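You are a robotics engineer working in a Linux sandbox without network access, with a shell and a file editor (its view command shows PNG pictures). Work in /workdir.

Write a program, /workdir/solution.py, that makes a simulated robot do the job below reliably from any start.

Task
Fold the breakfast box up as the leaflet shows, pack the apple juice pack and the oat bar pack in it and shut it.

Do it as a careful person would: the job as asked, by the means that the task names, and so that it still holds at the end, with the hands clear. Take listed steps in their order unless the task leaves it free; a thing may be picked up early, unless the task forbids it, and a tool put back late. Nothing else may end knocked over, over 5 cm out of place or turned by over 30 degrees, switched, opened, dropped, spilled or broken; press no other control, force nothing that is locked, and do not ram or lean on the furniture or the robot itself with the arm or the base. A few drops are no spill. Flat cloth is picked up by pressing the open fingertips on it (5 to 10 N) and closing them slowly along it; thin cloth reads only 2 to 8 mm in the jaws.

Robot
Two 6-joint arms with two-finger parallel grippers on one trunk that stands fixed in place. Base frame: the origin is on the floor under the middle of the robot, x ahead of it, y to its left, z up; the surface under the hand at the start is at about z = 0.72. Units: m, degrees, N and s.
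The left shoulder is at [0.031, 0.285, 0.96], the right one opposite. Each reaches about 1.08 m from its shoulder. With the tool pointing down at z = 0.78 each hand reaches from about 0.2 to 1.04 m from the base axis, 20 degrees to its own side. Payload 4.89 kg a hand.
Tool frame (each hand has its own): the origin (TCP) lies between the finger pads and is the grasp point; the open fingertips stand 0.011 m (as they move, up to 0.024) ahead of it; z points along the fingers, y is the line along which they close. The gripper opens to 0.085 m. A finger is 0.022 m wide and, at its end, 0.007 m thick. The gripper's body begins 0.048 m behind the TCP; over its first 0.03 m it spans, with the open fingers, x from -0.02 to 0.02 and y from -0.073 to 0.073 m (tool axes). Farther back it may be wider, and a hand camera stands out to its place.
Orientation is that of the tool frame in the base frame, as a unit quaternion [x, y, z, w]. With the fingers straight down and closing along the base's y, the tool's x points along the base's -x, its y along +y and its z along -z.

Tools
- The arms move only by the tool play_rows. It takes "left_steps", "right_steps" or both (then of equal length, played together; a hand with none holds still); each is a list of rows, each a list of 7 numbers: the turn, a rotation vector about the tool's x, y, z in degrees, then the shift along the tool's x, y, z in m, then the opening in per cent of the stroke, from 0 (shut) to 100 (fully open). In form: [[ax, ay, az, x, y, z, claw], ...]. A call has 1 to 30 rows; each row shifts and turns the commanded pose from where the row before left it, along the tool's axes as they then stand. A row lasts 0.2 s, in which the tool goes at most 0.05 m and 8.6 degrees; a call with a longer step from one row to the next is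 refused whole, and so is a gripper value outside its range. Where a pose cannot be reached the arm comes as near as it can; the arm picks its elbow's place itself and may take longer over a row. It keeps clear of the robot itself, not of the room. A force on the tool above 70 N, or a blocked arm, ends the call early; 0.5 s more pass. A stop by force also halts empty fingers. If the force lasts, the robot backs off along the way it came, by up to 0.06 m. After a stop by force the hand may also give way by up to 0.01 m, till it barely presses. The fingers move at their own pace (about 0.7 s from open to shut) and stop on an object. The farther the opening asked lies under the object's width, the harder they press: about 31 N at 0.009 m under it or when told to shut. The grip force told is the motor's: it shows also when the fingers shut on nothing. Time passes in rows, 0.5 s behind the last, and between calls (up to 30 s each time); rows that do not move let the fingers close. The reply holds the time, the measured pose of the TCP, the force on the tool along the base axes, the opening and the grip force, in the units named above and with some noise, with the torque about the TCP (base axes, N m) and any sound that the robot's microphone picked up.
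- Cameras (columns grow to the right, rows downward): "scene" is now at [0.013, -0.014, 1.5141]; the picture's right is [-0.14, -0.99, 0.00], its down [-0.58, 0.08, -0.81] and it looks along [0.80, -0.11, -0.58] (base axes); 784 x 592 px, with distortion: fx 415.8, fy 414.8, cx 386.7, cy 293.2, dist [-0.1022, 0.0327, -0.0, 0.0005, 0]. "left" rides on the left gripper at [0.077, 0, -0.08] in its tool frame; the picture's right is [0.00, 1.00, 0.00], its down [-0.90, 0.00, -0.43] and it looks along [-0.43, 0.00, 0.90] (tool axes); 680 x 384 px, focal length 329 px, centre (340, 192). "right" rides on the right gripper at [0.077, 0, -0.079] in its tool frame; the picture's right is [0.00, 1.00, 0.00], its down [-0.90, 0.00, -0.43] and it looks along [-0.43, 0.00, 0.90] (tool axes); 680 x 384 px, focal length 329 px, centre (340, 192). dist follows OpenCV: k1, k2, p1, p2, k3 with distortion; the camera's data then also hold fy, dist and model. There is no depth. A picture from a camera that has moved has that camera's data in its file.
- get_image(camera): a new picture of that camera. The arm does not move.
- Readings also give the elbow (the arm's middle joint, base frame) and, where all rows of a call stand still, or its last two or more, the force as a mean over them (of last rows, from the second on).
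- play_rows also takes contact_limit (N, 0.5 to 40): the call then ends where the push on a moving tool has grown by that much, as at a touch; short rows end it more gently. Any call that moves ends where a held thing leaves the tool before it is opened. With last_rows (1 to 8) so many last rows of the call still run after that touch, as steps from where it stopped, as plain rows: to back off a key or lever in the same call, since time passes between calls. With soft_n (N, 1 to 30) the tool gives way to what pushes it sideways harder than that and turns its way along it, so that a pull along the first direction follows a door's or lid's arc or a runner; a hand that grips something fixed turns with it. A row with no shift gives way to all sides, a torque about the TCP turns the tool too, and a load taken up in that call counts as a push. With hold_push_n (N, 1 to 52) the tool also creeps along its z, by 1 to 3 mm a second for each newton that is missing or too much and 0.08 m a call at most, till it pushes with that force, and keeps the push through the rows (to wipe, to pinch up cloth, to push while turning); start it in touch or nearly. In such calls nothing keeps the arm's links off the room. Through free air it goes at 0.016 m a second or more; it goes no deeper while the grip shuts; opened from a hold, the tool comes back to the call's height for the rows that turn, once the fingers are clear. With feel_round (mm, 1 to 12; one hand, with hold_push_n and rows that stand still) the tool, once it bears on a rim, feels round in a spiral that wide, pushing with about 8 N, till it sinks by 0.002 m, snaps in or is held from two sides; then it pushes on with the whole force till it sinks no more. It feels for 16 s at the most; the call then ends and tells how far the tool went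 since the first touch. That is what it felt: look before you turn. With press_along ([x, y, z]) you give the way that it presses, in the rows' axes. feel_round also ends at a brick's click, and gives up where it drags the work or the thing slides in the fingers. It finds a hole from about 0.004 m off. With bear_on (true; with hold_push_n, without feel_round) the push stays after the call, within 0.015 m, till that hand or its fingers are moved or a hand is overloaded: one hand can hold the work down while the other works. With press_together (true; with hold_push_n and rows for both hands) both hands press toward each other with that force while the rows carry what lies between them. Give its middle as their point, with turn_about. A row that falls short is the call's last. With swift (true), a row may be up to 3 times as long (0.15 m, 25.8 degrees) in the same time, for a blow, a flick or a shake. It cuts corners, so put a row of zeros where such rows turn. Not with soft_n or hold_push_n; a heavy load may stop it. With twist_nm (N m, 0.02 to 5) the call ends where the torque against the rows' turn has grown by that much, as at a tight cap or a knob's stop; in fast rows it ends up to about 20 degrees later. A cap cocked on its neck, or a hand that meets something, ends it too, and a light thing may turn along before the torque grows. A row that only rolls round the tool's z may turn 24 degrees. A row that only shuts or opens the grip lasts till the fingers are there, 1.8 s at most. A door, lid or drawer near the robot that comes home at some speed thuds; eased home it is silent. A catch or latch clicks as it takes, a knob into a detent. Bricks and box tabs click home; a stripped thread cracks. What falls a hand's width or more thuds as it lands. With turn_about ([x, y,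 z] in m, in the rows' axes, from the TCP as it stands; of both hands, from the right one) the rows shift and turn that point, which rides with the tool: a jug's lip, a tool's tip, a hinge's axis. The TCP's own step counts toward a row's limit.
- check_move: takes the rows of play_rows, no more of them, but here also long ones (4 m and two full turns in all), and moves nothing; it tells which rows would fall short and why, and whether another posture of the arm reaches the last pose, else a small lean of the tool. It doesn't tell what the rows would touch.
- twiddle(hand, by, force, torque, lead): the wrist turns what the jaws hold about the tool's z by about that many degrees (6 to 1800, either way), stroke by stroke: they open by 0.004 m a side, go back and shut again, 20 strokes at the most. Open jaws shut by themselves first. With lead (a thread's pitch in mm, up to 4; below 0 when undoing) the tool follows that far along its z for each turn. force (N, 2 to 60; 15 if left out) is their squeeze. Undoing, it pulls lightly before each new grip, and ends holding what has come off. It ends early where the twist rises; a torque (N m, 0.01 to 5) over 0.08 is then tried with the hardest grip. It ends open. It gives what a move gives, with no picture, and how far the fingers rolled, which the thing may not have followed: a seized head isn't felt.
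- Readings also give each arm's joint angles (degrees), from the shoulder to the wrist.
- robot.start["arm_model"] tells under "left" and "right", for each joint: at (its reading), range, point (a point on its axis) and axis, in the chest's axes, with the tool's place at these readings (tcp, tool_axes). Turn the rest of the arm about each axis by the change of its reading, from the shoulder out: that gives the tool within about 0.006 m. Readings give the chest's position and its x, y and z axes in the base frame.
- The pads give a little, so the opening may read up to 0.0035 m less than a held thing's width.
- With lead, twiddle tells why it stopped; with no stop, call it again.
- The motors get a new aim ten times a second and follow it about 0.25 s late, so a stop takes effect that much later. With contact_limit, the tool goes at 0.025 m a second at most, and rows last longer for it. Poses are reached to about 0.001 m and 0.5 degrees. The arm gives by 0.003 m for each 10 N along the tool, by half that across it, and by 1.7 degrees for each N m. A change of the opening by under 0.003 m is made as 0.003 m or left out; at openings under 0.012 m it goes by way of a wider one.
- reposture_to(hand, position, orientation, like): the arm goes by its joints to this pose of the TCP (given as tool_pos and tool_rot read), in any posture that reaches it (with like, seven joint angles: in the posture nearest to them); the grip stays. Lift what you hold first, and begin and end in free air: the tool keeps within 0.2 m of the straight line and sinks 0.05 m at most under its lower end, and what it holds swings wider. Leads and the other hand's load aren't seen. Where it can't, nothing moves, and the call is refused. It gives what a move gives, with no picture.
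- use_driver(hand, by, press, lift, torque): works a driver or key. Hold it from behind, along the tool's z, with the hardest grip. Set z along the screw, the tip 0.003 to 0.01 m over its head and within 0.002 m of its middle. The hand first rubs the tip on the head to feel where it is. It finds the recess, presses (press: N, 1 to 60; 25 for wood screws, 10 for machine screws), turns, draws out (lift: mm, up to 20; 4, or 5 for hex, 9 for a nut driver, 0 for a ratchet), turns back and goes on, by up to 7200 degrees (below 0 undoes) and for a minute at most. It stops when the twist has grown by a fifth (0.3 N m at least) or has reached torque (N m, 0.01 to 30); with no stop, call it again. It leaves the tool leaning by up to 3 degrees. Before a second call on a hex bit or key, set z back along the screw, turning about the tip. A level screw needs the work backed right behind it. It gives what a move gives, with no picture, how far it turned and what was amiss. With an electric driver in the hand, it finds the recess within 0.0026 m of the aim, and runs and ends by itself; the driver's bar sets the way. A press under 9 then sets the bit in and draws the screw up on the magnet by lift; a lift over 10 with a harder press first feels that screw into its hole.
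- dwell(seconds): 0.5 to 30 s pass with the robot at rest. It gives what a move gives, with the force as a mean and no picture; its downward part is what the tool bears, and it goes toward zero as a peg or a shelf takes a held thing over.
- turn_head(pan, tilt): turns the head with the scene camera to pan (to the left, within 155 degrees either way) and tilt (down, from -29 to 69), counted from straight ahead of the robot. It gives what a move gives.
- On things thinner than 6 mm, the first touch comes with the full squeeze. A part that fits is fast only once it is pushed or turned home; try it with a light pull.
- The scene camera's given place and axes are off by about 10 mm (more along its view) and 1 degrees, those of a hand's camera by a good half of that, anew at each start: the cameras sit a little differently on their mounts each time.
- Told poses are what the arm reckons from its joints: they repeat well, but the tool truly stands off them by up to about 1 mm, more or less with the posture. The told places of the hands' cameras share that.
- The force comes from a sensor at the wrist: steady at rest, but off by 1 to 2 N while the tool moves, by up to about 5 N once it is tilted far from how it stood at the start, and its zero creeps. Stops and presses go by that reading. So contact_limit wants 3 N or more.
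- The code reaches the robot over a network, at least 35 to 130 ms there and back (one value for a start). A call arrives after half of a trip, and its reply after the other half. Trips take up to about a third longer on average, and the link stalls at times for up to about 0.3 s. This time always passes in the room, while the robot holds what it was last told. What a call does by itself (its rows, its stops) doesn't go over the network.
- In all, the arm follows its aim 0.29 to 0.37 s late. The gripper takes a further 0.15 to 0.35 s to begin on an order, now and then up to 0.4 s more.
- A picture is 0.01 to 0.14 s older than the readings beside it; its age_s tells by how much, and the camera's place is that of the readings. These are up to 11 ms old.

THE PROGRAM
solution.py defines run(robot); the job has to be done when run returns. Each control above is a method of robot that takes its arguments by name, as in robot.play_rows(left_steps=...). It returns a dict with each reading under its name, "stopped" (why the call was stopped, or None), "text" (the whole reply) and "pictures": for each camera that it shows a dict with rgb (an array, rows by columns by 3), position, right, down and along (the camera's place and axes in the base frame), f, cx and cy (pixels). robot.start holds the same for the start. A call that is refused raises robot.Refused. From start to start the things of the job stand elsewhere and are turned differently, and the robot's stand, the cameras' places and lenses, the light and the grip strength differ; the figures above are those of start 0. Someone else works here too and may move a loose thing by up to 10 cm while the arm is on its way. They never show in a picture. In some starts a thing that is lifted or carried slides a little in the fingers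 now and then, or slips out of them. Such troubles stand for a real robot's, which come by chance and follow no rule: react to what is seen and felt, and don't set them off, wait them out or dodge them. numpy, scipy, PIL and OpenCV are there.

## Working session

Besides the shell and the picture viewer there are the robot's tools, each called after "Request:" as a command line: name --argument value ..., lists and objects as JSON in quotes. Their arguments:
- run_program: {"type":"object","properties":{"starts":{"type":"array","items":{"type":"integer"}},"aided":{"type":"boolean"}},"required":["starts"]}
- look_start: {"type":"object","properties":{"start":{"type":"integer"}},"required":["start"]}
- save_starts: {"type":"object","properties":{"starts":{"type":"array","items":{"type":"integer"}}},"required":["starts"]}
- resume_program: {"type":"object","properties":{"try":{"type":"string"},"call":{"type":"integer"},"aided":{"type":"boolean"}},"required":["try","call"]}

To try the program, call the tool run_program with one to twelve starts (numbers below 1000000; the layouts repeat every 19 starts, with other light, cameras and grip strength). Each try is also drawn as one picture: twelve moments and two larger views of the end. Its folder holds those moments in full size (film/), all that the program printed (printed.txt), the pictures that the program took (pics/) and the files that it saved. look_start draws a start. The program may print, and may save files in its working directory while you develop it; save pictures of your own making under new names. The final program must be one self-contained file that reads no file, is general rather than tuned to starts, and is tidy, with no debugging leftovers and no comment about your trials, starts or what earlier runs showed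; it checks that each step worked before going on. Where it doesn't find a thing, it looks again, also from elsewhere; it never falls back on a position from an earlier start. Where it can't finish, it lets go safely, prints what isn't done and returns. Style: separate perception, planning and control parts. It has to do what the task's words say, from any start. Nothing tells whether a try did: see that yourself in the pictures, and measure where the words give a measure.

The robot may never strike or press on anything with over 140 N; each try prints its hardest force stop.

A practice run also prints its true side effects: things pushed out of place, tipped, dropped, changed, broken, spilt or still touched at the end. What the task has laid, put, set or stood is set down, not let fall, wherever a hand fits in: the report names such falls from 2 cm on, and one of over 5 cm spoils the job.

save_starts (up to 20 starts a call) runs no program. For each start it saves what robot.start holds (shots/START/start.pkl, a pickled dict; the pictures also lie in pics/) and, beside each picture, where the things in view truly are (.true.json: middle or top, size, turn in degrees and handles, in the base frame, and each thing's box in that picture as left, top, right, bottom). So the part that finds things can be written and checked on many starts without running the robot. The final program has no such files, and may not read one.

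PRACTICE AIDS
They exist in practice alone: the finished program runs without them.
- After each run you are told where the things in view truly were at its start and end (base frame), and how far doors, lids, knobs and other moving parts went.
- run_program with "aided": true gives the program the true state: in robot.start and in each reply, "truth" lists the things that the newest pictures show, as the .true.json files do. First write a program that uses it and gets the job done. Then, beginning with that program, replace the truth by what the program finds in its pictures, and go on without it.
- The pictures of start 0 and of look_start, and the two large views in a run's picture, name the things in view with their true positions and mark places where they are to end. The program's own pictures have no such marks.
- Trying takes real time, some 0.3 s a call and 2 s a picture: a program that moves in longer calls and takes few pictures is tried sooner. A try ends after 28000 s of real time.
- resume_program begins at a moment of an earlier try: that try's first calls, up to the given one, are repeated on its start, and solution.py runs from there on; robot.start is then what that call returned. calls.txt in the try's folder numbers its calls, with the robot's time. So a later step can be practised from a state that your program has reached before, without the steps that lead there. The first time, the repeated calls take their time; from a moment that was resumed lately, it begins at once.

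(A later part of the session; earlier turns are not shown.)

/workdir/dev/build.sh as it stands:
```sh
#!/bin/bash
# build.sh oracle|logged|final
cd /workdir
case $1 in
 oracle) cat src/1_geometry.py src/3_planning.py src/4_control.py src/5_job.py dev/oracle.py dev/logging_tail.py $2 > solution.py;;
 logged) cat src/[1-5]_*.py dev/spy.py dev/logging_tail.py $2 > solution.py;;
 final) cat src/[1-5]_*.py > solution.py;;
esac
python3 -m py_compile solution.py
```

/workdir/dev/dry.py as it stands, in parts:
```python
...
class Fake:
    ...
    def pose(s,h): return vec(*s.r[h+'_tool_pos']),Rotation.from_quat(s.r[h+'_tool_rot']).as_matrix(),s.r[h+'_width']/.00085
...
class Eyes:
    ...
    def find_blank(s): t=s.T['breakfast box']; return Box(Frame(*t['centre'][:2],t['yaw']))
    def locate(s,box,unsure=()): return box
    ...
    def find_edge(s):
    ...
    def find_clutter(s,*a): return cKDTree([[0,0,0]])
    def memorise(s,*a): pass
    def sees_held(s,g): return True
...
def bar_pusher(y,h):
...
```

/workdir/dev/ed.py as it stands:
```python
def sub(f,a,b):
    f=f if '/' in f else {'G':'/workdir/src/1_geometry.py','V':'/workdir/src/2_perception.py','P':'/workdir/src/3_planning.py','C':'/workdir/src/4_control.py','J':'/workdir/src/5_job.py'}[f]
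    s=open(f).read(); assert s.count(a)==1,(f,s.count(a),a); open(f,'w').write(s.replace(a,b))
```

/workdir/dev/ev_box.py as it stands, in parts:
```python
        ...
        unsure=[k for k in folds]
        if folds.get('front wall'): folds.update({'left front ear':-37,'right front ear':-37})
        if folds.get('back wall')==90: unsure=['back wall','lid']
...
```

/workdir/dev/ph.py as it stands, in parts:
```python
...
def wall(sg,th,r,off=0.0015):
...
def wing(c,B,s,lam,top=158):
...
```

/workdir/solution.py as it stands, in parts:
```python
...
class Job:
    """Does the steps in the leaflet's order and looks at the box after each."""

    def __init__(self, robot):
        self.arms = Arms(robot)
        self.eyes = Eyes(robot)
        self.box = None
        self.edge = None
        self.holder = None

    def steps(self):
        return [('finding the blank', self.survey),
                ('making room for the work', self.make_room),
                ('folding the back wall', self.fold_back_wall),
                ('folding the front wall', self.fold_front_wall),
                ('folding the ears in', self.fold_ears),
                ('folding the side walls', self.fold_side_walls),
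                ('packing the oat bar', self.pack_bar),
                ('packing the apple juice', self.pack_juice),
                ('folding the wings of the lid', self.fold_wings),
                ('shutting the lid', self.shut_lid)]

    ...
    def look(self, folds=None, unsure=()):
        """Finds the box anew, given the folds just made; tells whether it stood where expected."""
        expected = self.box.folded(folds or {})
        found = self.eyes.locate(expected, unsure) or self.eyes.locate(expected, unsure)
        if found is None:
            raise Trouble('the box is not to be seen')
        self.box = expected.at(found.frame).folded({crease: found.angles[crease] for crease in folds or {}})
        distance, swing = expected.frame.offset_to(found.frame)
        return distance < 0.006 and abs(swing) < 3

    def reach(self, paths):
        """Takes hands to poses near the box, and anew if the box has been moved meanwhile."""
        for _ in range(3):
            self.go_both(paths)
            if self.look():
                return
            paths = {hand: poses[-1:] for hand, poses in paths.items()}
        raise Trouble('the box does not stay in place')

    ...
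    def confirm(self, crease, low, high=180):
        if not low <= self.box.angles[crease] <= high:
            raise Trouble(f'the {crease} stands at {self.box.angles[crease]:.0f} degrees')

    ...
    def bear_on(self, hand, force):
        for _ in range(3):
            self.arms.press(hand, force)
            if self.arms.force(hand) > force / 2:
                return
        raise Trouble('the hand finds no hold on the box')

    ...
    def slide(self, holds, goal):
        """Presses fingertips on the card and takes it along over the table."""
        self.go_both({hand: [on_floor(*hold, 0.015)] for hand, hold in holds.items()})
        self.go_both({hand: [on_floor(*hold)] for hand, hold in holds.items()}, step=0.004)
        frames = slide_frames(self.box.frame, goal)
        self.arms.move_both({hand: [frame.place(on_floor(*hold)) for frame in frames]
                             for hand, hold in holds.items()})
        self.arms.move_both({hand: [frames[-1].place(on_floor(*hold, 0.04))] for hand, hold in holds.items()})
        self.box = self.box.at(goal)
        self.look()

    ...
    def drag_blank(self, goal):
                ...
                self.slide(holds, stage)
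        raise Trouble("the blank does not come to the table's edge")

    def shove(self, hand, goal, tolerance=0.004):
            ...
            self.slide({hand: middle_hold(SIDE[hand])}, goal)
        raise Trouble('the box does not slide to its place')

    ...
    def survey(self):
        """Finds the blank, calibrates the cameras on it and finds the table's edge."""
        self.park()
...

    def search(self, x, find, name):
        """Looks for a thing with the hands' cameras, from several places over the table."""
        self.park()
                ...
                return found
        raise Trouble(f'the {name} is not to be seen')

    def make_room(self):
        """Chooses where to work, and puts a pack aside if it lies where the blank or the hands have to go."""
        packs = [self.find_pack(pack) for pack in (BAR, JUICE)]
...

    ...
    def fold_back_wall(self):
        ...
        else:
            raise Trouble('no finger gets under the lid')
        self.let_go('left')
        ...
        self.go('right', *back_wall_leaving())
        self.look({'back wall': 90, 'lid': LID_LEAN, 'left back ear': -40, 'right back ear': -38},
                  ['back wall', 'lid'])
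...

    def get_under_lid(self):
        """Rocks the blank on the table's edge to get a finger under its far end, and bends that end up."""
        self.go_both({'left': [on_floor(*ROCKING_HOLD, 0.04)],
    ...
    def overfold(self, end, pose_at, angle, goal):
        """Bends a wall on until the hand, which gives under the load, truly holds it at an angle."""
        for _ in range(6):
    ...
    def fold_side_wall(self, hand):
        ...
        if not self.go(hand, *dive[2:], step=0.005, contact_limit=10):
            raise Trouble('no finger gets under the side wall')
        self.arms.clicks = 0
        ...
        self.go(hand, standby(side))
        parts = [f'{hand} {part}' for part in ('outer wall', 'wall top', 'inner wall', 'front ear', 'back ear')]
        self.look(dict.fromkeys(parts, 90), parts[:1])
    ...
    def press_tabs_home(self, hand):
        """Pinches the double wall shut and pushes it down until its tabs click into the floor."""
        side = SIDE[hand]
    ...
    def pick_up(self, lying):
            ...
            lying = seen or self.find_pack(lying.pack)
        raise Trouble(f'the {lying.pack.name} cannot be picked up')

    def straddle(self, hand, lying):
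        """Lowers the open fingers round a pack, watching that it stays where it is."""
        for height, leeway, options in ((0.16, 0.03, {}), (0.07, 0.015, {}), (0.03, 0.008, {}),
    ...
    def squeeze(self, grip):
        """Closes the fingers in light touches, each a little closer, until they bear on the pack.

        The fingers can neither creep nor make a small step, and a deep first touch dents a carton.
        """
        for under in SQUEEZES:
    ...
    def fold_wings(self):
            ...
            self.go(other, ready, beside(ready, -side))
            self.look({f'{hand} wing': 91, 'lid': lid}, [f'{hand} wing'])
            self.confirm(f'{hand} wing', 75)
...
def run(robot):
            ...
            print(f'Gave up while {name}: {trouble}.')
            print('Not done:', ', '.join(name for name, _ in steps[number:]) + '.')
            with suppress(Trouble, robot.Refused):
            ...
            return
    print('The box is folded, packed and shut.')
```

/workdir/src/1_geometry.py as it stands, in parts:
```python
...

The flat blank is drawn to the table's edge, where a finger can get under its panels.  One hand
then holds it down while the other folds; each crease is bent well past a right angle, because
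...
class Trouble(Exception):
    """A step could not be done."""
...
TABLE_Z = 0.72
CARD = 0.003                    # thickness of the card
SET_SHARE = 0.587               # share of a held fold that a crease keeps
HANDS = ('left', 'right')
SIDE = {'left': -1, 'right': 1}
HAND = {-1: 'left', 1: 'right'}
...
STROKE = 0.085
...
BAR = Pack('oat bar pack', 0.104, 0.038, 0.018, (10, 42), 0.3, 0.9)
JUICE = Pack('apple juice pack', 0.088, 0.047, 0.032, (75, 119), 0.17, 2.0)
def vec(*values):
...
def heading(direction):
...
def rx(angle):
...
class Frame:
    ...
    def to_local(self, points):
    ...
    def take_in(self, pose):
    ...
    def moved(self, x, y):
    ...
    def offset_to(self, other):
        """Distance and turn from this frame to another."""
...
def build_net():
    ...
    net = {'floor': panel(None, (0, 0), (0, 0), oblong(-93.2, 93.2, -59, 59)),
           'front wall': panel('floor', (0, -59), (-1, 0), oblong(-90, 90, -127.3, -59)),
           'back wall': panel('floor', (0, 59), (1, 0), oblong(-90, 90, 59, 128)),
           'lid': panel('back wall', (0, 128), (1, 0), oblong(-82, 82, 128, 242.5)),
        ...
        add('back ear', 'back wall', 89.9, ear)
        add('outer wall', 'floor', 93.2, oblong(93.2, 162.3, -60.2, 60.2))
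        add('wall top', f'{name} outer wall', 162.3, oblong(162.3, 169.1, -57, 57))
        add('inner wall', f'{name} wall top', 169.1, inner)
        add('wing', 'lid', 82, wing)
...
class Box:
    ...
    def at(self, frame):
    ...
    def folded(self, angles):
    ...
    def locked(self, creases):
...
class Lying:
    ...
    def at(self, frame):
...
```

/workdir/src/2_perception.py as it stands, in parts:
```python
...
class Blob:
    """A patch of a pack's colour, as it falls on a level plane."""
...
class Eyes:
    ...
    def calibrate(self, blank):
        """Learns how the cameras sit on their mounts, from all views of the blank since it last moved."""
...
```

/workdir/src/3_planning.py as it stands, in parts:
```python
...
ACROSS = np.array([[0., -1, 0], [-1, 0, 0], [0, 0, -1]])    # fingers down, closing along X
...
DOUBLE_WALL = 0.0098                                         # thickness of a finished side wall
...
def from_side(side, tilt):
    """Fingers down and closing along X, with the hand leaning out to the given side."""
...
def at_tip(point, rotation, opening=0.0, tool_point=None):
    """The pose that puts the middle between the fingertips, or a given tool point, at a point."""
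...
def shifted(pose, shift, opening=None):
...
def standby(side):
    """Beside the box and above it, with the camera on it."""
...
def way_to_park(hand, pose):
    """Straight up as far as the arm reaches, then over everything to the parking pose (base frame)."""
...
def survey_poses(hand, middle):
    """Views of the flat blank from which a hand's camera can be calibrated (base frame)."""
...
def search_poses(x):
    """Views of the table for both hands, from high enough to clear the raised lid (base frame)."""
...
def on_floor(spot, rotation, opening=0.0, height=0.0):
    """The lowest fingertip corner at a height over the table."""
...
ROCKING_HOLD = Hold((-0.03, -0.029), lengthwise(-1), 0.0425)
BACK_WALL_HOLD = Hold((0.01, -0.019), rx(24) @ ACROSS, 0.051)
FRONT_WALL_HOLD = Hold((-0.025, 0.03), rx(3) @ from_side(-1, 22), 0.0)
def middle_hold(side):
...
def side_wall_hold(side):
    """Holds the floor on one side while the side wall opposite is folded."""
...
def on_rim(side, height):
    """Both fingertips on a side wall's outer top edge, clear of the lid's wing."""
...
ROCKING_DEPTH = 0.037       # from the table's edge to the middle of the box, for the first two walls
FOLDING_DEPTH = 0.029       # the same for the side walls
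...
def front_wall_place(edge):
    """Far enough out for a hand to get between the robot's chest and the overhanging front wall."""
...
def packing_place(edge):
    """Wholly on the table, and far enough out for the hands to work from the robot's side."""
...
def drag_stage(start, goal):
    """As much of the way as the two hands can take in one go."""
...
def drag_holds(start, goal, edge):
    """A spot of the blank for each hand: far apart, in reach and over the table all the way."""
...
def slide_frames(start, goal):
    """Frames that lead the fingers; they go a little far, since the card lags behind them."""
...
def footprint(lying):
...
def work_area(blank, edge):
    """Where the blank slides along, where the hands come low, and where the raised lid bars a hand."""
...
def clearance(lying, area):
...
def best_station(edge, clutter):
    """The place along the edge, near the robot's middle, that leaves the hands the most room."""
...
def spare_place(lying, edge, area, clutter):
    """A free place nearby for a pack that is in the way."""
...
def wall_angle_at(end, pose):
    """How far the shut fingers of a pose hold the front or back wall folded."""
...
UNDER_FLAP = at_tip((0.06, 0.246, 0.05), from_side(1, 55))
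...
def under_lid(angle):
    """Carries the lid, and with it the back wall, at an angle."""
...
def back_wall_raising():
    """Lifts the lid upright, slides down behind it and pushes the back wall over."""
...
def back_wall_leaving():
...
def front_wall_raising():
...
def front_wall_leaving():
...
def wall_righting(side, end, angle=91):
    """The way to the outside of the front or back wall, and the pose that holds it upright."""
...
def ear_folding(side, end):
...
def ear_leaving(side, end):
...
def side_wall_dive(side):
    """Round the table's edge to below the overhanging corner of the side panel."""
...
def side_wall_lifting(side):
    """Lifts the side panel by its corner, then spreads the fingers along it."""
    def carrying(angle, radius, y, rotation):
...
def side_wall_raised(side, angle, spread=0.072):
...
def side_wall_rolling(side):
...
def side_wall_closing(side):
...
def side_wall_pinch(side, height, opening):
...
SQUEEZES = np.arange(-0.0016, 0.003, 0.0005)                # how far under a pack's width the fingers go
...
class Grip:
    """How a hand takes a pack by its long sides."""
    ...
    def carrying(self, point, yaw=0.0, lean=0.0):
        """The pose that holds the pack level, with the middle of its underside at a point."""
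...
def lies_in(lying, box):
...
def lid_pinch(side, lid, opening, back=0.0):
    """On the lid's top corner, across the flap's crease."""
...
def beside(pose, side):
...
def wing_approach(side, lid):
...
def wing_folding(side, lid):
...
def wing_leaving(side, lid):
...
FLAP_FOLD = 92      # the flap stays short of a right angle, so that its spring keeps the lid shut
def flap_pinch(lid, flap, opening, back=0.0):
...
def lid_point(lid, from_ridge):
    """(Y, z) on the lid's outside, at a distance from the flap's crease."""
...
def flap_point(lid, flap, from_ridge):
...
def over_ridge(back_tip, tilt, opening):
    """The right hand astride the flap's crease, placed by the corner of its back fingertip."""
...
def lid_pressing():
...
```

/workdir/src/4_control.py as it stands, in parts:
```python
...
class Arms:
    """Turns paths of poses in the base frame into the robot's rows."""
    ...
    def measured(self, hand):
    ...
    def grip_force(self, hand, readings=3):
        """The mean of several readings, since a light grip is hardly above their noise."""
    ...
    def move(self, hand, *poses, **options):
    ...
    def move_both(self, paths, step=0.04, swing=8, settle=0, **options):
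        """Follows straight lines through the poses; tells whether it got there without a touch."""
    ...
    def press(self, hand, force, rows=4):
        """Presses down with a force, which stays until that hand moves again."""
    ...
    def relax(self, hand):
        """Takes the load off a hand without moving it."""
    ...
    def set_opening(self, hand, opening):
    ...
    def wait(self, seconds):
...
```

```bash
cd /workdir; cp -r src build/src_071; cat > src/5_job.py <<'EOF'


# ======================================================================================
# The job
# ======================================================================================

TRIES = 3               # for each step
SET_TIME = 5            # a crease has to be held this long to take its set
LID_LEAN = -33          # the lid bends back over the hand that folds the back wall
EAR_LEAN = -38          # the ears drag on the table while their wall is raised


class Job:
    """Does the steps in the leaflet's order and looks at the box after each."""

    def __init__(self, robot):
        self.arms = Arms(robot)
        self.eyes = Eyes(robot)
        self.box = None
        self.edge = None
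        self.holder = None      # the hand that holds the box down
        self.carried = None     # the grip on a pack that is off the table
        self.bar = None         # how the bar lies in the box

    def steps(self):
        return [('finding the blank', self.survey),
                ('making room for the work', self.make_room),
                ('folding the back wall', self.fold_back_wall),
                ('folding the front wall', self.fold_front_wall),
                ('folding the right ears', partial(self.fold_ears, 'right')),
                ('folding the left ears', partial(self.fold_ears, 'left')),
                ('folding the left side wall', partial(self.fold_side_wall, 'left')),
                ('folding the right side wall', partial(self.fold_side_wall, 'right')),
                ("sliding the box off the table's edge", self.slide_inward),
                ('packing the oat bar', self.pack_bar),
                ('packing the apple juice', self.pack_juice),
                ('folding the right wing', partial(self.fold_wing, 'right')),
                ('folding the left wing', partial(self.fold_wing, 'left')),
                ('folding the flap', self.fold_flap),
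                ('shutting the lid', self.shut_lid)]

    # ---- Checking the steps and getting over mishaps

    def attempt(self, name, step):
        """Does a step; if it fails, the hands draw back and begin it anew."""
        for _ in range(TRIES - 1):
            try:
                return step()
            except Trouble as trouble:
                print(f'Once more {name}: {trouble}.')
                self.withdraw()
        return step()

    @contextmanager
    def folding(self, expected, least):
        """Ends a fold, even one cut short, with a look at whether its creases stand at their least angles."""
        unsure = least
        try:
            yield
        except Trouble as trouble:
            print(f'A fold was cut short: {trouble}.')
            self.withdraw()
            self.go_both({hand: [standby(side)] for hand, side in SIDE.items()})
            unsure = expected
        self.look(expected, unsure)
        for crease, angle in least.items():
            if self.box.angles[crease] < angle:
                raise Trouble(f'the {crease} stands at {self.box.angles[crease]:.0f} degrees')

    def withdraw(self):
        """Sets down what is carried, draws the fingers out, the holding hand's last, and parks the hands."""
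        if self.carried:
            hand, lowest = self.carried.hand, self.carried.pose(0, 0).position[2]
            with suppress(Trouble):
                self.arms.rise(hand, lowest - self.arms.aim[hand].position[2], step=0.005, contact_limit=4)
            self.carried = None
        for hand in sorted(HANDS, key=lambda hand: hand == self.holder):
            with suppress(Trouble):
                self.arms.relax(hand)
                self.arms.set_opening(hand, self.arms.measured(hand).opening + 0.012)
                self.arms.move(hand, backed(self.arms.aim[hand], 0.08), step=0.015)
        self.park()

    # ---- Moving and looking in the box's frame

    def go(self, hand, *poses, **options):
        return self.go_both({hand: poses}, **options)

    def go_both(self, paths, **options):
        return self.arms.move_both({hand: [self.box.frame.place(pose) for pose in poses]
                                    for hand, poses in paths.items()}, **options)

    def look(self, folds=None, unsure=()):
        """Finds the box anew, given the folds just made; tells whether it stood where expected."""
        expected = self.box.folded(folds or {})
        found = self.eyes.locate(expected, unsure) or self.eyes.locate(expected, unsure)
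        if found is None:
            raise Trouble('the box is not to be seen')
        self.box = expected.at(found.frame).folded({crease: found.angles[crease] for crease in folds or {}})
        distance, swing = expected.frame.offset_to(found.frame)
        return distance < 0.006 and abs(swing) < 3

    def reach(self, paths):
        """Takes hands to poses near the box, and anew if the box has been moved meanwhile."""
        for _ in range(3):
            self.go_both(paths)
            if self.look():
                return
            paths = {hand: poses[-1:] for hand, poses in paths.items()}
        raise Trouble('the box does not stay in place')

    def park(self):
        self.holder = None
        self.arms.move_both({hand: way_to_park(hand, self.arms.aim[hand]) for hand in HANDS})

    # ---- Holding and sliding the box

    def hold_down(self, hand, hold, force=25):
        self.go(hand, on_floor(*hold, 0.012))
        self.go(hand, on_floor(*hold, 0.0015), step=0.004)
        self.bear_on(hand, force)

    def bear_on(self, hand, force):
        for _ in range(3):
            self.arms.press(hand, force)
            if self.arms.force(hand) > force / 2:
                self.holder = hand
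                return
        raise Trouble('the hand finds no hold on the box')

    def let_go(self, height=0.03):
        opening = self.arms.aim[self.holder].opening
        self.arms.rise(self.holder, height, opening + 0.005 if opening else 0.0)
        self.holder = None

    def slide(self, holds, goal):
        """Presses fingertips on the card and takes it along over the table."""
        self.go_both({hand: [on_floor(*hold, 0.015)] for hand, hold in holds.items()})
        self.go_both({hand: [on_floor(*hold)] for hand, hold in holds.items()}, step=0.004)
        frames = slide_frames(self.box.frame, goal)
        self.arms.move_both({hand: [frame.place(on_floor(*hold)) for frame in frames]
                             for hand, hold in holds.items()})
        self.arms.move_both({hand: [frames[-1].place(on_floor(*hold, 0.04))] for hand, hold in holds.items()})
        self.box = self.box.at(goal)
        self.look()

    def stands_at(self, goal, tolerance, swing_tolerance):
        distance, swing = self.box.frame.offset_to(goal)
        return distance < tolerance and abs(swing) < swing_tolerance

    def drag_blank(self, goal):
        for _ in range(9):
            if self.stands_at(goal, 0.003, 1):
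                return
            stage = drag_stage(self.box.frame, goal)
            holds = drag_holds(self.box.frame, stage, self.edge)
            self.go_both({hand: [on_floor(*hold, 0.05)] for hand, hold in holds.items()})
            if self.look():
                self.slide(holds, stage)
        raise Trouble("the blank does not come to the table's edge")

    def shove(self, hand, goal, tolerance=0.004):
        """A hand takes the box over and slides it by its floor to a place."""
        side = SIDE[hand]
        if self.holder == hand:
            self.let_go()
        else:
            if self.holder:
                self.let_go(0.1)
            self.go(HAND[-side], standby(-side))
            self.reach({hand: [standby(side), on_floor(*middle_hold(side), 0.1)]})
        for _ in range(5):
            if self.stands_at(goal, tolerance, 2.5):
                return
            self.go(hand, on_floor(*middle_hold(side), 0.04))
            self.slide({hand: middle_hold(side)}, goal)
        raise Trouble('the box does not slide to its place')

    def hold_at(self, place, hand, hold):
        self.shove(hand, place)
        self.go(hand, on_floor(*hold, 0.035))
        self.hold_down(hand, hold)
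        self.look()

    # ---- Getting ready

    def survey(self):
        """Finds the blank, calibrates the cameras on it and finds the table's edge."""
        self.park()
        self.box = self.eyes.find_blank()
        for poses in zip(*(survey_poses(hand, self.box.frame.origin) for hand in HANDS)):
            self.arms.move_both({hand: [pose] for hand, pose in zip(HANDS, poses)})
            self.box = self.eyes.calibrate(self.box)
        self.edge = self.eyes.find_edge() or self.search(0.4, self.eyes.find_edge, "table's edge")
        self.park()

    def search(self, x, find, name):
        """Looks for a thing with the hands' cameras, from several places over the table."""
        self.park()
        for poses in search_poses(x):
            self.arms.move_both(poses)
            found = find()
            if found:
                self.park()
                return found
        raise Trouble(f'the {name} is not to be seen')

    def make_room(self):
        """Chooses where to work, and puts a pack aside if it lies where the blank or the hands have to go."""
        packs = [self.find_pack(pack) for pack in (BAR, JUICE)]
        clutter = self.eyes.find_clutter(self.edge, self.box, packs)
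        self.edge = best_station(self.edge, clutter)
        area = work_area(self.box.frame, self.edge)
        for lying in packs:
            if clearance(lying, area) < 0.012:
                self.put_aside(lying, area, clutter)

    # ---- Front and back wall

    def fold_back_wall(self):
        self.drag_blank(self.edge.moved(0, ROCKING_DEPTH))
        self.get_under_lid()
        with self.folding({'back wall': 90, 'lid': LID_LEAN, 'left back ear': EAR_LEAN, 'right back ear': EAR_LEAN},
                          {'back wall': 75, 'lid': -60}):
            self.let_go()
            self.go('left', on_floor(*BACK_WALL_HOLD, 0.025))
            self.hold_down('left', BACK_WALL_HOLD)
            self.look()
            self.go('right', *back_wall_raising(), step=0.03)
            self.overfold(1, back_wall_pose, 162, 163.5)
            self.go('right', *back_wall_leaving())

    def get_under_lid(self):
        """Rocks the blank on the table's edge to get a finger under its far end, and bends that end up."""
        self.go_both({'left': [on_floor(*ROCKING_HOLD, 0.04)], 'right': WAY_TO_FLAP})
        if not self.look():
            raise Trouble('the blank has been moved')
        self.hold_down('left', ROCKING_HOLD, 12)
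        self.rock(22, 12)
        self.go('right', UNDER_FLAP)
        self.rock(-22, 25)
        self.go('right', *(under_lid(angle) for angle in (25, 38, 50, 65, 80)), step=0.03)
        self.arms.wait(3)
        self.go('right', *(under_lid(angle) for angle in (65, 50, 35)))
        self.look({'back wall': 38, 'lid': 3}, ['back wall'])
        if self.box.angles['back wall'] < 15:
            raise Trouble('no finger gets under the lid')

    def rock(self, angle, force):
        start = self.edge.take_in(self.arms.aim['left'])
        poses = [self.edge.place(swung(start, np.zeros(3), rx(angle * step / 6))) for step in range(1, 7)]
        self.arms.move('left', *poses, hold_push_n=force, bear_on=True)

    def overfold(self, end, pose_at, angle, goal):
        """Bends a wall on until the hand, which gives under the load, truly holds it at an angle."""
        for _ in range(6):
            self.go('right', pose_at(angle), step=0.004, settle=1)
            reached = wall_angle_at(end, self.box.frame.take_in(self.arms.measured('right')))
            if reached > goal - 1 or self.arms.force('right') > 40:
                break
            angle += min(goal - reached, 6)
        self.arms.wait(SET_TIME)

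    def fold_front_wall(self):
        self.hold_at(front_wall_place(self.edge), 'left', FRONT_WALL_HOLD)
        with self.folding({'front wall': 90, 'left front ear': EAR_LEAN, 'right front ear': EAR_LEAN},
                          {'front wall': 75}):
            self.go('right', *front_wall_raising(), step=0.03)
            self.overfold(-1, front_wall_pose, 160, 158)
            self.go('right', *front_wall_leaving())

    # ---- Ears and side walls

    def fold_ears(self, hand):
        side = SIDE[hand]
        ears = [f'{hand} front ear', f'{hand} back ear']
        self.hold_at(front_wall_place(self.edge), HAND[-side], middle_hold(-side))
        with self.folding(dict.fromkeys(ears, 88), dict.fromkeys(ears, 60)):
            for end in (-1, 1):
                self.go(hand, *ear_folding(side, end), step=0.03)
                self.arms.wait(SET_TIME)
                self.go(hand, *ear_leaving(side, end))
            self.go(hand, standby(side))

    def fold_side_wall(self, hand):
        side = SIDE[hand]
        parts = [f'{hand} {part}' for part in ('outer wall', 'wall top', 'inner wall')]
        self.hold_at(self.edge.moved(0, FOLDING_DEPTH), HAND[-side], side_wall_hold(-side))
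        with self.folding(dict.fromkeys(parts, 90), {parts[0]: 75}):
            self.right_walls(hand)
            self.get_under_side_wall(hand)
            self.arms.clicks = 0
            self.go(hand, *side_wall_lifting(side), step=0.02, settle=2)
            self.go(hand, *(side_wall_raised(side, angle) for angle in (70, 80, 90)), step=0.015)
            self.go(hand, *side_wall_rolling(side), step=0.01, swing=5)
            self.go(hand, *side_wall_closing(side), step=0.002, settle=2)
            self.press_tabs_home(hand)
            self.arms.rise(hand, 0.1)
            self.go(hand, standby(side))
        if not self.arms.clicks:
            raise Trouble(f'the tabs of the {hand} side wall have not clicked home')
        self.box = self.box.locked([*parts, f'{hand} front ear', f'{hand} back ear'])

    def right_walls(self, hand):
        """Pushes the back and the front wall upright, so that their ears stand on the floor."""
        for end in (1, -1):
            way, upright = wall_righting(SIDE[hand], end)
            self.go(hand, *way)
            self.go(hand, upright, step=0.004, settle=1)
            self.go(hand, way[-1], step=0.006)
            self.go(hand, *way[::-1])

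    def get_under_side_wall(self, hand):
        dive = side_wall_dive(SIDE[hand])
        self.go(hand, dive[0])
        self.look()
        self.go(hand, dive[1])
        if not self.go(hand, *dive[2:], step=0.005, contact_limit=10):
            raise Trouble('no finger gets under the side wall')

    def press_tabs_home(self, hand):
        """Pinches the double wall shut and pushes it down until its tabs click into the floor."""
        side = SIDE[hand]
        for first, height, force in ((0.008, 0.0255, 50), (0.0, 0.016, 56), (0.0, 0.016, 60)):
            for opening in np.arange(first, -0.001, -0.004):
                self.go(hand, side_wall_pinch(side, height, opening), step=0.004, settle=2)
                if self.arms.measured(hand).opening < DOUBLE_WALL + 0.0003:
                    break
            self.arms.push_down(hand, force)
            self.arms.relax(hand)
            self.arms.set_opening(hand, 0.0255)
            if self.arms.clicks:
                return

    def slide_inward(self):
        self.box = self.box.locked(['front wall', 'back wall'])
        self.shove('left', packing_place(self.edge), 0.012)
        self.park()

    # ---- Packs

    def find_pack(self, pack):
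        return (self.eyes.find_pack(pack, self.box, ['scene'])
                or self.search(self.edge.x, partial(self.eyes.find_pack, pack, self.box, HANDS), pack.name))

    def holds_pack(self, hand):
        return self.eyes.sees_held(hand) or self.arms.grip_force(hand) > 0.7

    def pick_up(self, lying):
        hand = 'left' if lying.frame.y > self.box.frame.y else 'right'
        for _ in range(4):
            grip = self.straddle(hand, lying)
            if grip and self.squeeze(grip):
                self.eyes.memorise(hand, grip.lying)
                self.carried = grip
                self.arms.move(hand, grip.pose(0.015, grip.shut), step=0.01)
                self.arms.move(hand, grip.pose(0.04, grip.shut), step=0.02)
                if self.holds_pack(hand):
                    return grip
                self.carried = None
            self.arms.set_opening(hand, Grip(hand, lying).wide)
            self.arms.rise(hand, TABLE_Z + 0.19 - self.arms.aim[hand].position[2])
            seen = self.eyes.find_pack(lying.pack, self.box, [hand])
            if seen is None:
                self.park()
            lying = seen or self.find_pack(lying.pack)
        raise Trouble(f'the {lying.pack.name} cannot be picked up')

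    def straddle(self, hand, lying):
        """Lowers the open fingers round a pack, watching that it stays where it is."""
        for height, leeway, options in ((0.16, 0.03, {}), (0.07, 0.015, {}), (0.03, 0.008, {}),
                                        (0, 0.006, dict(step=0.005, contact_limit=5))):
            grip = Grip(hand, lying)
            arrived = self.arms.move(hand, grip.pose(height, grip.wide), **options)
            lying = self.eyes.find_pack(lying.pack, self.box, [hand])
            if not arrived or lying is None or grip.frame.offset_to(lying.frame)[0] > leeway:
                return None
        return grip

    def squeeze(self, grip):
        """Closes the fingers in light touches, each a little closer, until they bear on the pack.

        The fingers can neither creep nor make a small step, and a deep first touch dents a carton.
        """
        for under in SQUEEZES:
            grip.shut = grip.lying.width - under
            self.arms.set_opening(grip.hand, grip.shut + 0.004)
            self.arms.set_opening(grip.hand, grip.shut)
            if under > LEAST_SQUEEZE and self.arms.grip_force(grip.hand) > grip.lying.pack.grip_force:
                return True
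        return self.arms.grip_force(grip.hand) > 0.5

    def set_down(self, grip, frame, point, yaw=0.0, lean=0.0):
        """Lowers the pack to a point of a frame, or until it touches, and draws the fingers out."""
        def over(height):
            return frame.place(grip.carrying(vec(*point) + (0, 0, height), yaw, lean))

        self.arms.move(grip.hand, over(0.015), step=0.03)
        self.arms.move(grip.hand, over(0.0005), step=0.003, settle=1, contact_limit=6)
        self.arms.set_opening(grip.hand, grip.loose)
        self.carried = None
        self.arms.rise(grip.hand, 0.02, step=0.01)

    def still_carries(self, grip):
        if not self.holds_pack(grip.hand):
            self.carried = None
        return self.carried is not None

    def put_aside(self, lying, area, clutter):
        grip = self.pick_up(lying)
        place = spare_place(grip.lying.at(grip.frame), self.edge, area, clutter)
        self.arms.move(grip.hand, place.place(grip.carrying((0, 0, 0.03))), step=0.03)
        if self.still_carries(grip):
            self.set_down(grip, place, (0, 0, 0))
        self.park()
        if clearance(self.find_pack(lying.pack), area) < 0.002:
            raise Trouble(f'the {lying.pack.name} is still in the way')

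    def put_in_box(self, lying, height):
        """Takes a pack to its place in the box; gives the hand that is then over the box."""
        y, lean = PLACE_IN_BOX[lying.pack]
        grip = self.pick_up(lying)
        hand, yaw = grip.hand, 90 - SIDE[grip.hand] * 90
        self.look()
        self.reach({hand: way_into_box(grip, self.box)})
        if self.still_carries(grip):
            self.go(hand, grip.carrying((0, y, 0.075), yaw, lean))
            self.set_down(grip, self.box.frame, (0, y, height), yaw, lean)
            self.go(hand, grip.carrying(OVER_BOX, yaw, lean)._replace(opening=grip.loose), step=0.02)
        self.find_in_box(lying.pack, hand)
        return hand

    def find_in_box(self, pack, hand):
        lying = self.eyes.find_pack(pack, self.box, [hand])
        if lying is None or not lies_in(lying, self.box):
            raise Trouble(f'the {pack.name} is not seen in the box')
        return lying

    def pack_bar(self):
        """The bar is pushed to the back wall, which leaves room for the fingers that bring the juice."""
        self.bar = self.find_pack(BAR)
        if not lies_in(self.bar, self.box):
            hand = self.put_in_box(self.bar, CARD)
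            self.go(hand, bar_pusher(-0.033, 0.09), bar_pusher(-0.033, 0.045), step=0.03)
            if self.go(hand, bar_pusher(-0.033, 0.009), bar_pusher(0.01, 0.009), step=0.005, contact_limit=6):
                self.go(hand, bar_pusher(-0.005, 0.012))
            self.arms.rise(hand, 0.05)
            self.go(hand, bar_pusher(-0.02, 0.11))
            self.bar = self.find_in_box(BAR, hand)
            self.park()

    def pack_juice(self):
        lying = self.find_pack(JUICE)
        if not lies_in(lying, self.box):
            self.put_in_box(lying, juice_level(self.bar, self.box))
            self.park()

    # ---- Lid

    def lid_lean(self):
        return self.box.angles['back wall'] + self.box.angles['lid'] - 90

    def fold_wing(self, hand):
        """One hand pinches the lid while the other folds the wing."""
        side = SIDE[hand]
        other, lid = HAND[-side], self.lid_lean()
        ready = lid_pinch(-side, lid, 0.038, 0.05)
        self.look()
        self.reach({other: [beside(ready, -side), ready], hand: wing_approach(side, lid)})
        with self.folding({f'{hand} wing': 91, 'lid': lid}, {f'{hand} wing': 75}):
            self.go(other, lid_pinch(-side, lid, 0.038), step=0.015)
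            self.arms.set_opening(other, 0.0)
            self.go(hand, *wing_folding(side, lid), step=0.03)
            self.arms.wait(SET_TIME)
            self.go(hand, *wing_leaving(side, lid))
            self.arms.set_opening(other, 0.038)
            self.go(other, ready, beside(ready, -side))

    def hold_rim(self, way):
        """The left hand holds the box by a side wall's rim; the right hand goes its way meanwhile."""
        self.reach({'left': [on_rim(-1, 0.1), on_rim(-1, 0.03)], 'right': way})
        self.go('left', on_rim(-1, 0.015))
        self.go('left', on_rim(-1, 0.002), step=0.004)
        self.bear_on('left', 15)
        self.look()

    def fold_flap(self):
        lid, flap, rest = self.lid_lean(), self.box.angles['flap'], SET_SHARE * FLAP_FOLD
        ready = flap_pinch(lid, flap, 0.038, 0.06)
        self.hold_rim([beside(ready, 1), ready])
        with self.folding({'flap': rest}, {'flap': 35}):
            self.go('right', flap_pinch(lid, flap, 0.038), step=0.02)
            self.arms.set_opening('right', 0.0)
            self.go('right', *(flap_pinch(lid, angle, 0.0) for angle in np.linspace(flap, FLAP_FOLD, 14)[1:]))
            self.arms.wait(SET_TIME)
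            self.go('right', *(flap_pinch(lid, angle, 0.0) for angle in np.linspace(FLAP_FOLD, rest, 7)[1:]))
            self.arms.set_opening('right', 0.038)
            self.go('right', flap_pinch(lid, rest, 0.038, 0.06))

    def shut_lid(self):
        lid = self.lid_lean()
        if not self.holder:
            self.hold_rim([standby(1)])
        with self.folding({'lid': 90, 'flap': 90}, {'lid': 80}):
            self.go('right', *lid_approach(lid), step=0.03)
            self.go('right', *lid_lowering(lid), step=0.012, swing=5)
            self.go('right', *flap_tucking(lid), step=0.012, swing=5)
            self.go('right', *lid_pressing(), step=0.012, swing=5)
            self.arms.wait(8)
            self.arms.rise('right', 0.06, step=0.01)
            self.let_go()
            self.park()
            self.arms.wait(3)


def run(robot):
    job = Job(robot)
    steps = job.steps()
    for number, (name, step) in enumerate(steps):
        try:
            job.attempt(name, step)
        except (Trouble, robot.Refused) as trouble:
            print(f'Gave up {name}: {trouble}.')
            print('Not done:', ', '.join(name for name, _ in steps[number:]) + '.')
            with suppress(Trouble, robot.Refused):
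                job.withdraw()
            return
    print('The box is folded, packed and shut.')
EOF
cd dev; python3 - <<'E'
from ed import sub
sub('G',"from contextlib import suppress\n","from contextlib import contextmanager, suppress\nfrom functools import partial\n")
sub('G',"END = {-1: 'front', 1: 'back'}\n","")
sub('P','''def swung(pose, pivot''','''def backed(pose, distance):
    """Drawn back along the fingers."""
    return shifted(pose, -distance * pose.rotation[:, 2])


def swung(pose, pivot''')
sub('P',"BESIDE_FLAP = at_tip((0.12, 0.262, 0.055), from_side(1, 55))\n","WAY_TO_FLAP = [at_tip((0.13, 0.1, 0.12), ACROSS), at_tip((0.12, 0.262, 0.055), from_side(1, 55))]\n")
sub('P',"PLACE_IN_BOX = {BAR: (0.002, 0), JUICE: (-0.015, -6)}       # Y of the pack and lean of the hand\n",
"""LEAST_SQUEEZE = 0.0007                                      # a lighter grip lets the pack swing
PLACE_IN_BOX = {BAR: (0.002, 0), JUICE: (-0.015, -6)}       # Y of the pack and lean of the hand
OVER_BOX = (0, -0.015, 0.095)
""")
sub('P',"grip.carrying((0, -0.015, 0.095), yaw, lean)]","grip.carrying(OVER_BOX, yaw, lean)]")
sub('P','''def way_into_box(grip, box):''','''def juice_level(bar, box):
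    """The juice goes on the floor before the bar, or on the bar if that has not come to the back wall."""
    in_the_way = box.frame.to_local(footprint(bar))[:, 1].min() < PLACE_IN_BOX[JUICE][0] + JUICE.width / 2 - 0.005
    return CARD + bar.height * in_the_way


def way_into_box(grip, box):''')
sub('P','''def lid_approach(lid):
    ridge = lid_point(lid, 0.01)
    return [over_ridge(vec(0.1, 0.26), -10, STROKE), over_ridge(ridge + (0.015, 0.03), -46, STROKE),
            over_ridge(ridge + (0.012, -0.002), -46, STROKE)]


def lid_lowering(lid):
    """The back finger stays near the ridge until the flap has swung under the front finger."""
    angles = (*np.linspace(lid, 14, 5), 22, 30, 36)
    return ([over_ridge(lid_point(angle, np.interp(angle, [14, 36], [0.009, 0.036])), -46, STROKE)
             for angle in angles] + [over_ridge(lid_point(38, 0.036), -42, 0.078)])


def flap_tucking():
    """The fingers bend the flap past a right angle and lead its edge in behind the front wall."""
    def astride(lid, flap):
        back_tip = lid_point(lid, 0.036)
        span = back_tip - flap_point(lid, flap, np.interp(flap, [75, 103], [0.036, 0.034]))
        return over_ridge(back_tip, heading(span), round(np.linalg.norm(span), 4))

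    return [astride(lid, flap) for lid, flap in
''','''def behind_ridge(lid, offset=(0, 0)):
    """The back finger stays near the ridge until the flap has swung under the front finger."""
    back_tip = lid_point(lid, np.interp(lid, [14, 36], [0.009, 0.036])) + offset
    return over_ridge(back_tip, np.interp(lid, [36, 38, 60], [-46, -42, -20]), 0.078 if lid > 37 else STROKE)


def lid_approach(lid):
    return [over_ridge(vec(0.1, 0.26), -10, STROKE), behind_ridge(lid, (0.015, 0.03)),
            behind_ridge(lid, (0.012, -0.002))]


def lid_lowering(lid):
    return [behind_ridge(angle) for angle in (lid, -21, -10, 2, 14, 22, 30, 36, 38) if angle >= lid]


def flap_tucking(start):
    """The fingers bend the flap past a right angle and lead its edge in behind the front wall."""
    def astride(lid, flap):
        back_tip = lid_point(lid, 0.036)
        span = back_tip - flap_point(lid, flap, np.interp(flap, [75, 103], [0.036, 0.034]))
        return over_ridge(back_tip, heading(span), round(np.linalg.norm(span), 4))

    return [astride(max(lid, start), flap) for lid, flap in
''')
sub('C','''    def rise(self, hand''','''    def push_down(self, hand, force):
        """Lowers the aim, in ever shorter steps, until the hand pushes with a force."""
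        for _ in range(9):
            lack = force - self.force(hand)
            if lack < 4:
                return
            self.rise(hand, -self.GIVE * lack, step=0.003)

    def rise(self, hand''')
sub('C',"    LEEWAY = 0.025 ","    GIVE = 0.0003       # by so much for each N\n    LEEWAY = 0.025 ")
sub('V','''    _, labels = cv2.connectedComponents(cv2.morphologyEx(free.astype(np.uint8), cv2.MORPH_OPEN, np.ones((3, 3))), None, 4)
''','''    broad = cv2.morphologyEx(free.astype(np.uint8), cv2.MORPH_OPEN, np.ones((3, 3)))
    _, labels = cv2.connectedComponents(broad, connectivity=4)
''')
sub('V',"    count, labels, stats, _ = cv2","    _, labels, stats, _ = cv2")
sub('V','''                hull = cv2.fillConvexPoly(np.zeros_like(mask), cv2.convexHull(cv2.findNonZero(own.astype(np.uint8))), 1)
                blob = Blob(view, hull, hidden, middle)
''','''                hull = cv2.convexHull(cv2.findNonZero(own.astype(np.uint8)))
                blob = Blob(view, cv2.fillConvexPoly(np.zeros_like(mask), hull, 1), hidden, middle)
''')
E
cd ..; bash dev/build.sh final; awk 'length>116{print FILENAME": "FNR": "length}' src/*; grep -n "END\b" src/*; cat dev/dry.py | head -80
```

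```text
src/2_perception.py: 448: 120
import sys,json,glob,pickle; sys.path.insert(0,'/workdir/dev')
import model as M, numpy as np
src=''.join(open(f'/workdir/src/{n}.py').read() for n in ('1_geometry','3_planning','4_control','5_job'))
exec(compile(src,'sol','exec'))
class Fake:
    class Refused(Exception): pass
    def __init__(s,n):
        s.start=pickle.load(open(f'/workdir/shots/{n}/start.pkl','rb')); s.r={k:v for k,v in s.start.items() if k!='pictures'}
        s.T={}
        for f in glob.glob(f'/workdir/shots/{n}/pics/*.true.json'): s.T.update({t['name']:t for t in json.load(open(f))['things']})
        s.q={h:s.start[h+'_joint angles'] for h in HANDS}; s.t=0; s.bad={}; s.marg={}; s.lim={h:[np.array(s.q[h])]*2 for h in HANDS}; s.trace=[]
    def pose(s,h): return vec(*s.r[h+'_tool_pos']),Rotation.from_quat(s.r[h+'_tool_rot']).as_matrix(),s.r[h+'_width']/.00085
    def where(s):
        f=sys._getframe(2)
        while f.f_code.co_name in ('_play','move_both','move','go','go_both','rise','set_opening','press','reach','let_go','<listcomp>'): f=f.f_back
        return f'{f.f_code.co_name}:{f.f_lineno}'
    def play_rows(s,**k):
        s.r=dict(s.r); w=s.where(); n=len(k.get('left_steps') or k['right_steps']); assert n<=30
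        for i in range(n):
            for h in HANDS:
                if h+'_steps' in k:
                    row=k[h+'_steps'][i]; p,R,_=s.pose(h); assert np.linalg.norm(row[:3])<8.6 and np.linalg.norm(row[3:6])<.05
                    p=p+R@row[3:6]; R=R@Rotation.from_rotvec(row[:3],degrees=True).as_matrix()
                    s.r[h+'_tool_pos']=p; s.r[h+'_tool_rot']=Rotation.from_matrix(R).as_quat(); s.r[h+'_width']=row[6]*.00085
                    s.r[h+'_wrist_force']=[0,0,k.get('hold_push_n',0)]; s.r[h+'_gripper_force']=4
                    if FULL and (i%2==0 or i==n-1):
                        s.q[h],e=M.ik(h,p,R,s.q[h]); s.lim[h]=[np.minimum(s.lim[h][0],s.q[h]),np.maximum(s.lim[h][1],s.q[h])]
                        rng=np.array(M.AM[h]['range']); mg=np.minimum(s.q[h]-rng[:,0],rng[:,1]-s.q[h]); mg[2]=99; mg[3]=min(164-s.q[h][3],(s.q[h][3]-2)-35); j=mg.argmin()
                        if mg[j]<s.marg.get((w,h),(18,))[0]: s.marg[(w,h)]=(round(mg[j]),int(j))
                        if e>1e-3: s.bad[(w,h)]=(round(e,4),s.q[h].round())
            s.trace.append((w,s.pose('left'),s.pose('right'),JOB.box))
        s.t+=n*.2+.7; s.r.update(stopped=None,text='',heard='click, click'); return s.r
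    def dwell(s,seconds): s.t+=seconds; return s.r
class Eyes:
    def __init__(s,r): s.r=r; s.T=r.T
    def find_blank(s): t=s.T['breakfast box']; return Box(Frame(*t['centre'][:2],t['yaw']))
    def locate(s,box,unsure=()): return box
    calibrate=locate
    def find_edge(s):
        K=s.T; return Frame(K['green hopper']['centre'][0]-0.19 if 'green hopper' in K else K['hopper lid']['centre'][0]-0.085 if 'hopper lid' in K else EDGE[N],0,-90)
    def find_clutter(s,*a): return cKDTree([[0,0,0]])
    def memorise(s,*a): pass
    def sees_held(s,g): return True
    def find_pack(s,pack,box,cams): t=s.T[pack.name]; return Lying(pack,Frame(*t['centre'][:2],t['yaw']))
EDGE={12:.45,18:.40}
_sd=Job.set_down
def sd(s,grip,frame,point,*a):
    _sd(s,grip,frame,point,*a); n=grip.lying.pack.name
    if point[2]==0: print('   aside',n,s.eyes.T[n]['centre'],'->',round(frame.x,3),round(frame.y,3))
    s.eyes.T[n].update(centre=frame.to_base(point),yaw=frame.yaw)
Job.set_down=sd
_bp=bar_pusher
def bar_pusher(y,h):
    if y>0 and h<0.02: JOB.eyes.T[BAR.name].update(centre=JOB.box.frame.to_base((0,0.032,0)))
    return _bp(y,h)
_i=Job.__init__
def init(s,r):
    global JOB; JOB=s; _i(s,r)
Job.__init__=init
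FULL=len(sys.argv)>2
for N in eval(sys.argv[1]):
    r=Fake(N); print('layout',N); run(r); print('   t',round(r.t))
    if r.marg: print('   margins',*(f'{w}/{h[0]}:{m}(j{j})' for (w,h),(m,j) in r.marg.items()))
    for k,v in r.bad.items(): print('   reach',k,v)
    if FULL and sys.argv[2]=='2':
        print(r.lim); hh={}
        for w,L,R,b in r.trace[::2]:
            if np.linalg.norm(L[0]-R[0])<0.3: hh[w]=min(hh.get(w,999),M.hh(L,R))
        print({k:v for k,v in hh.items() if v<25})
```

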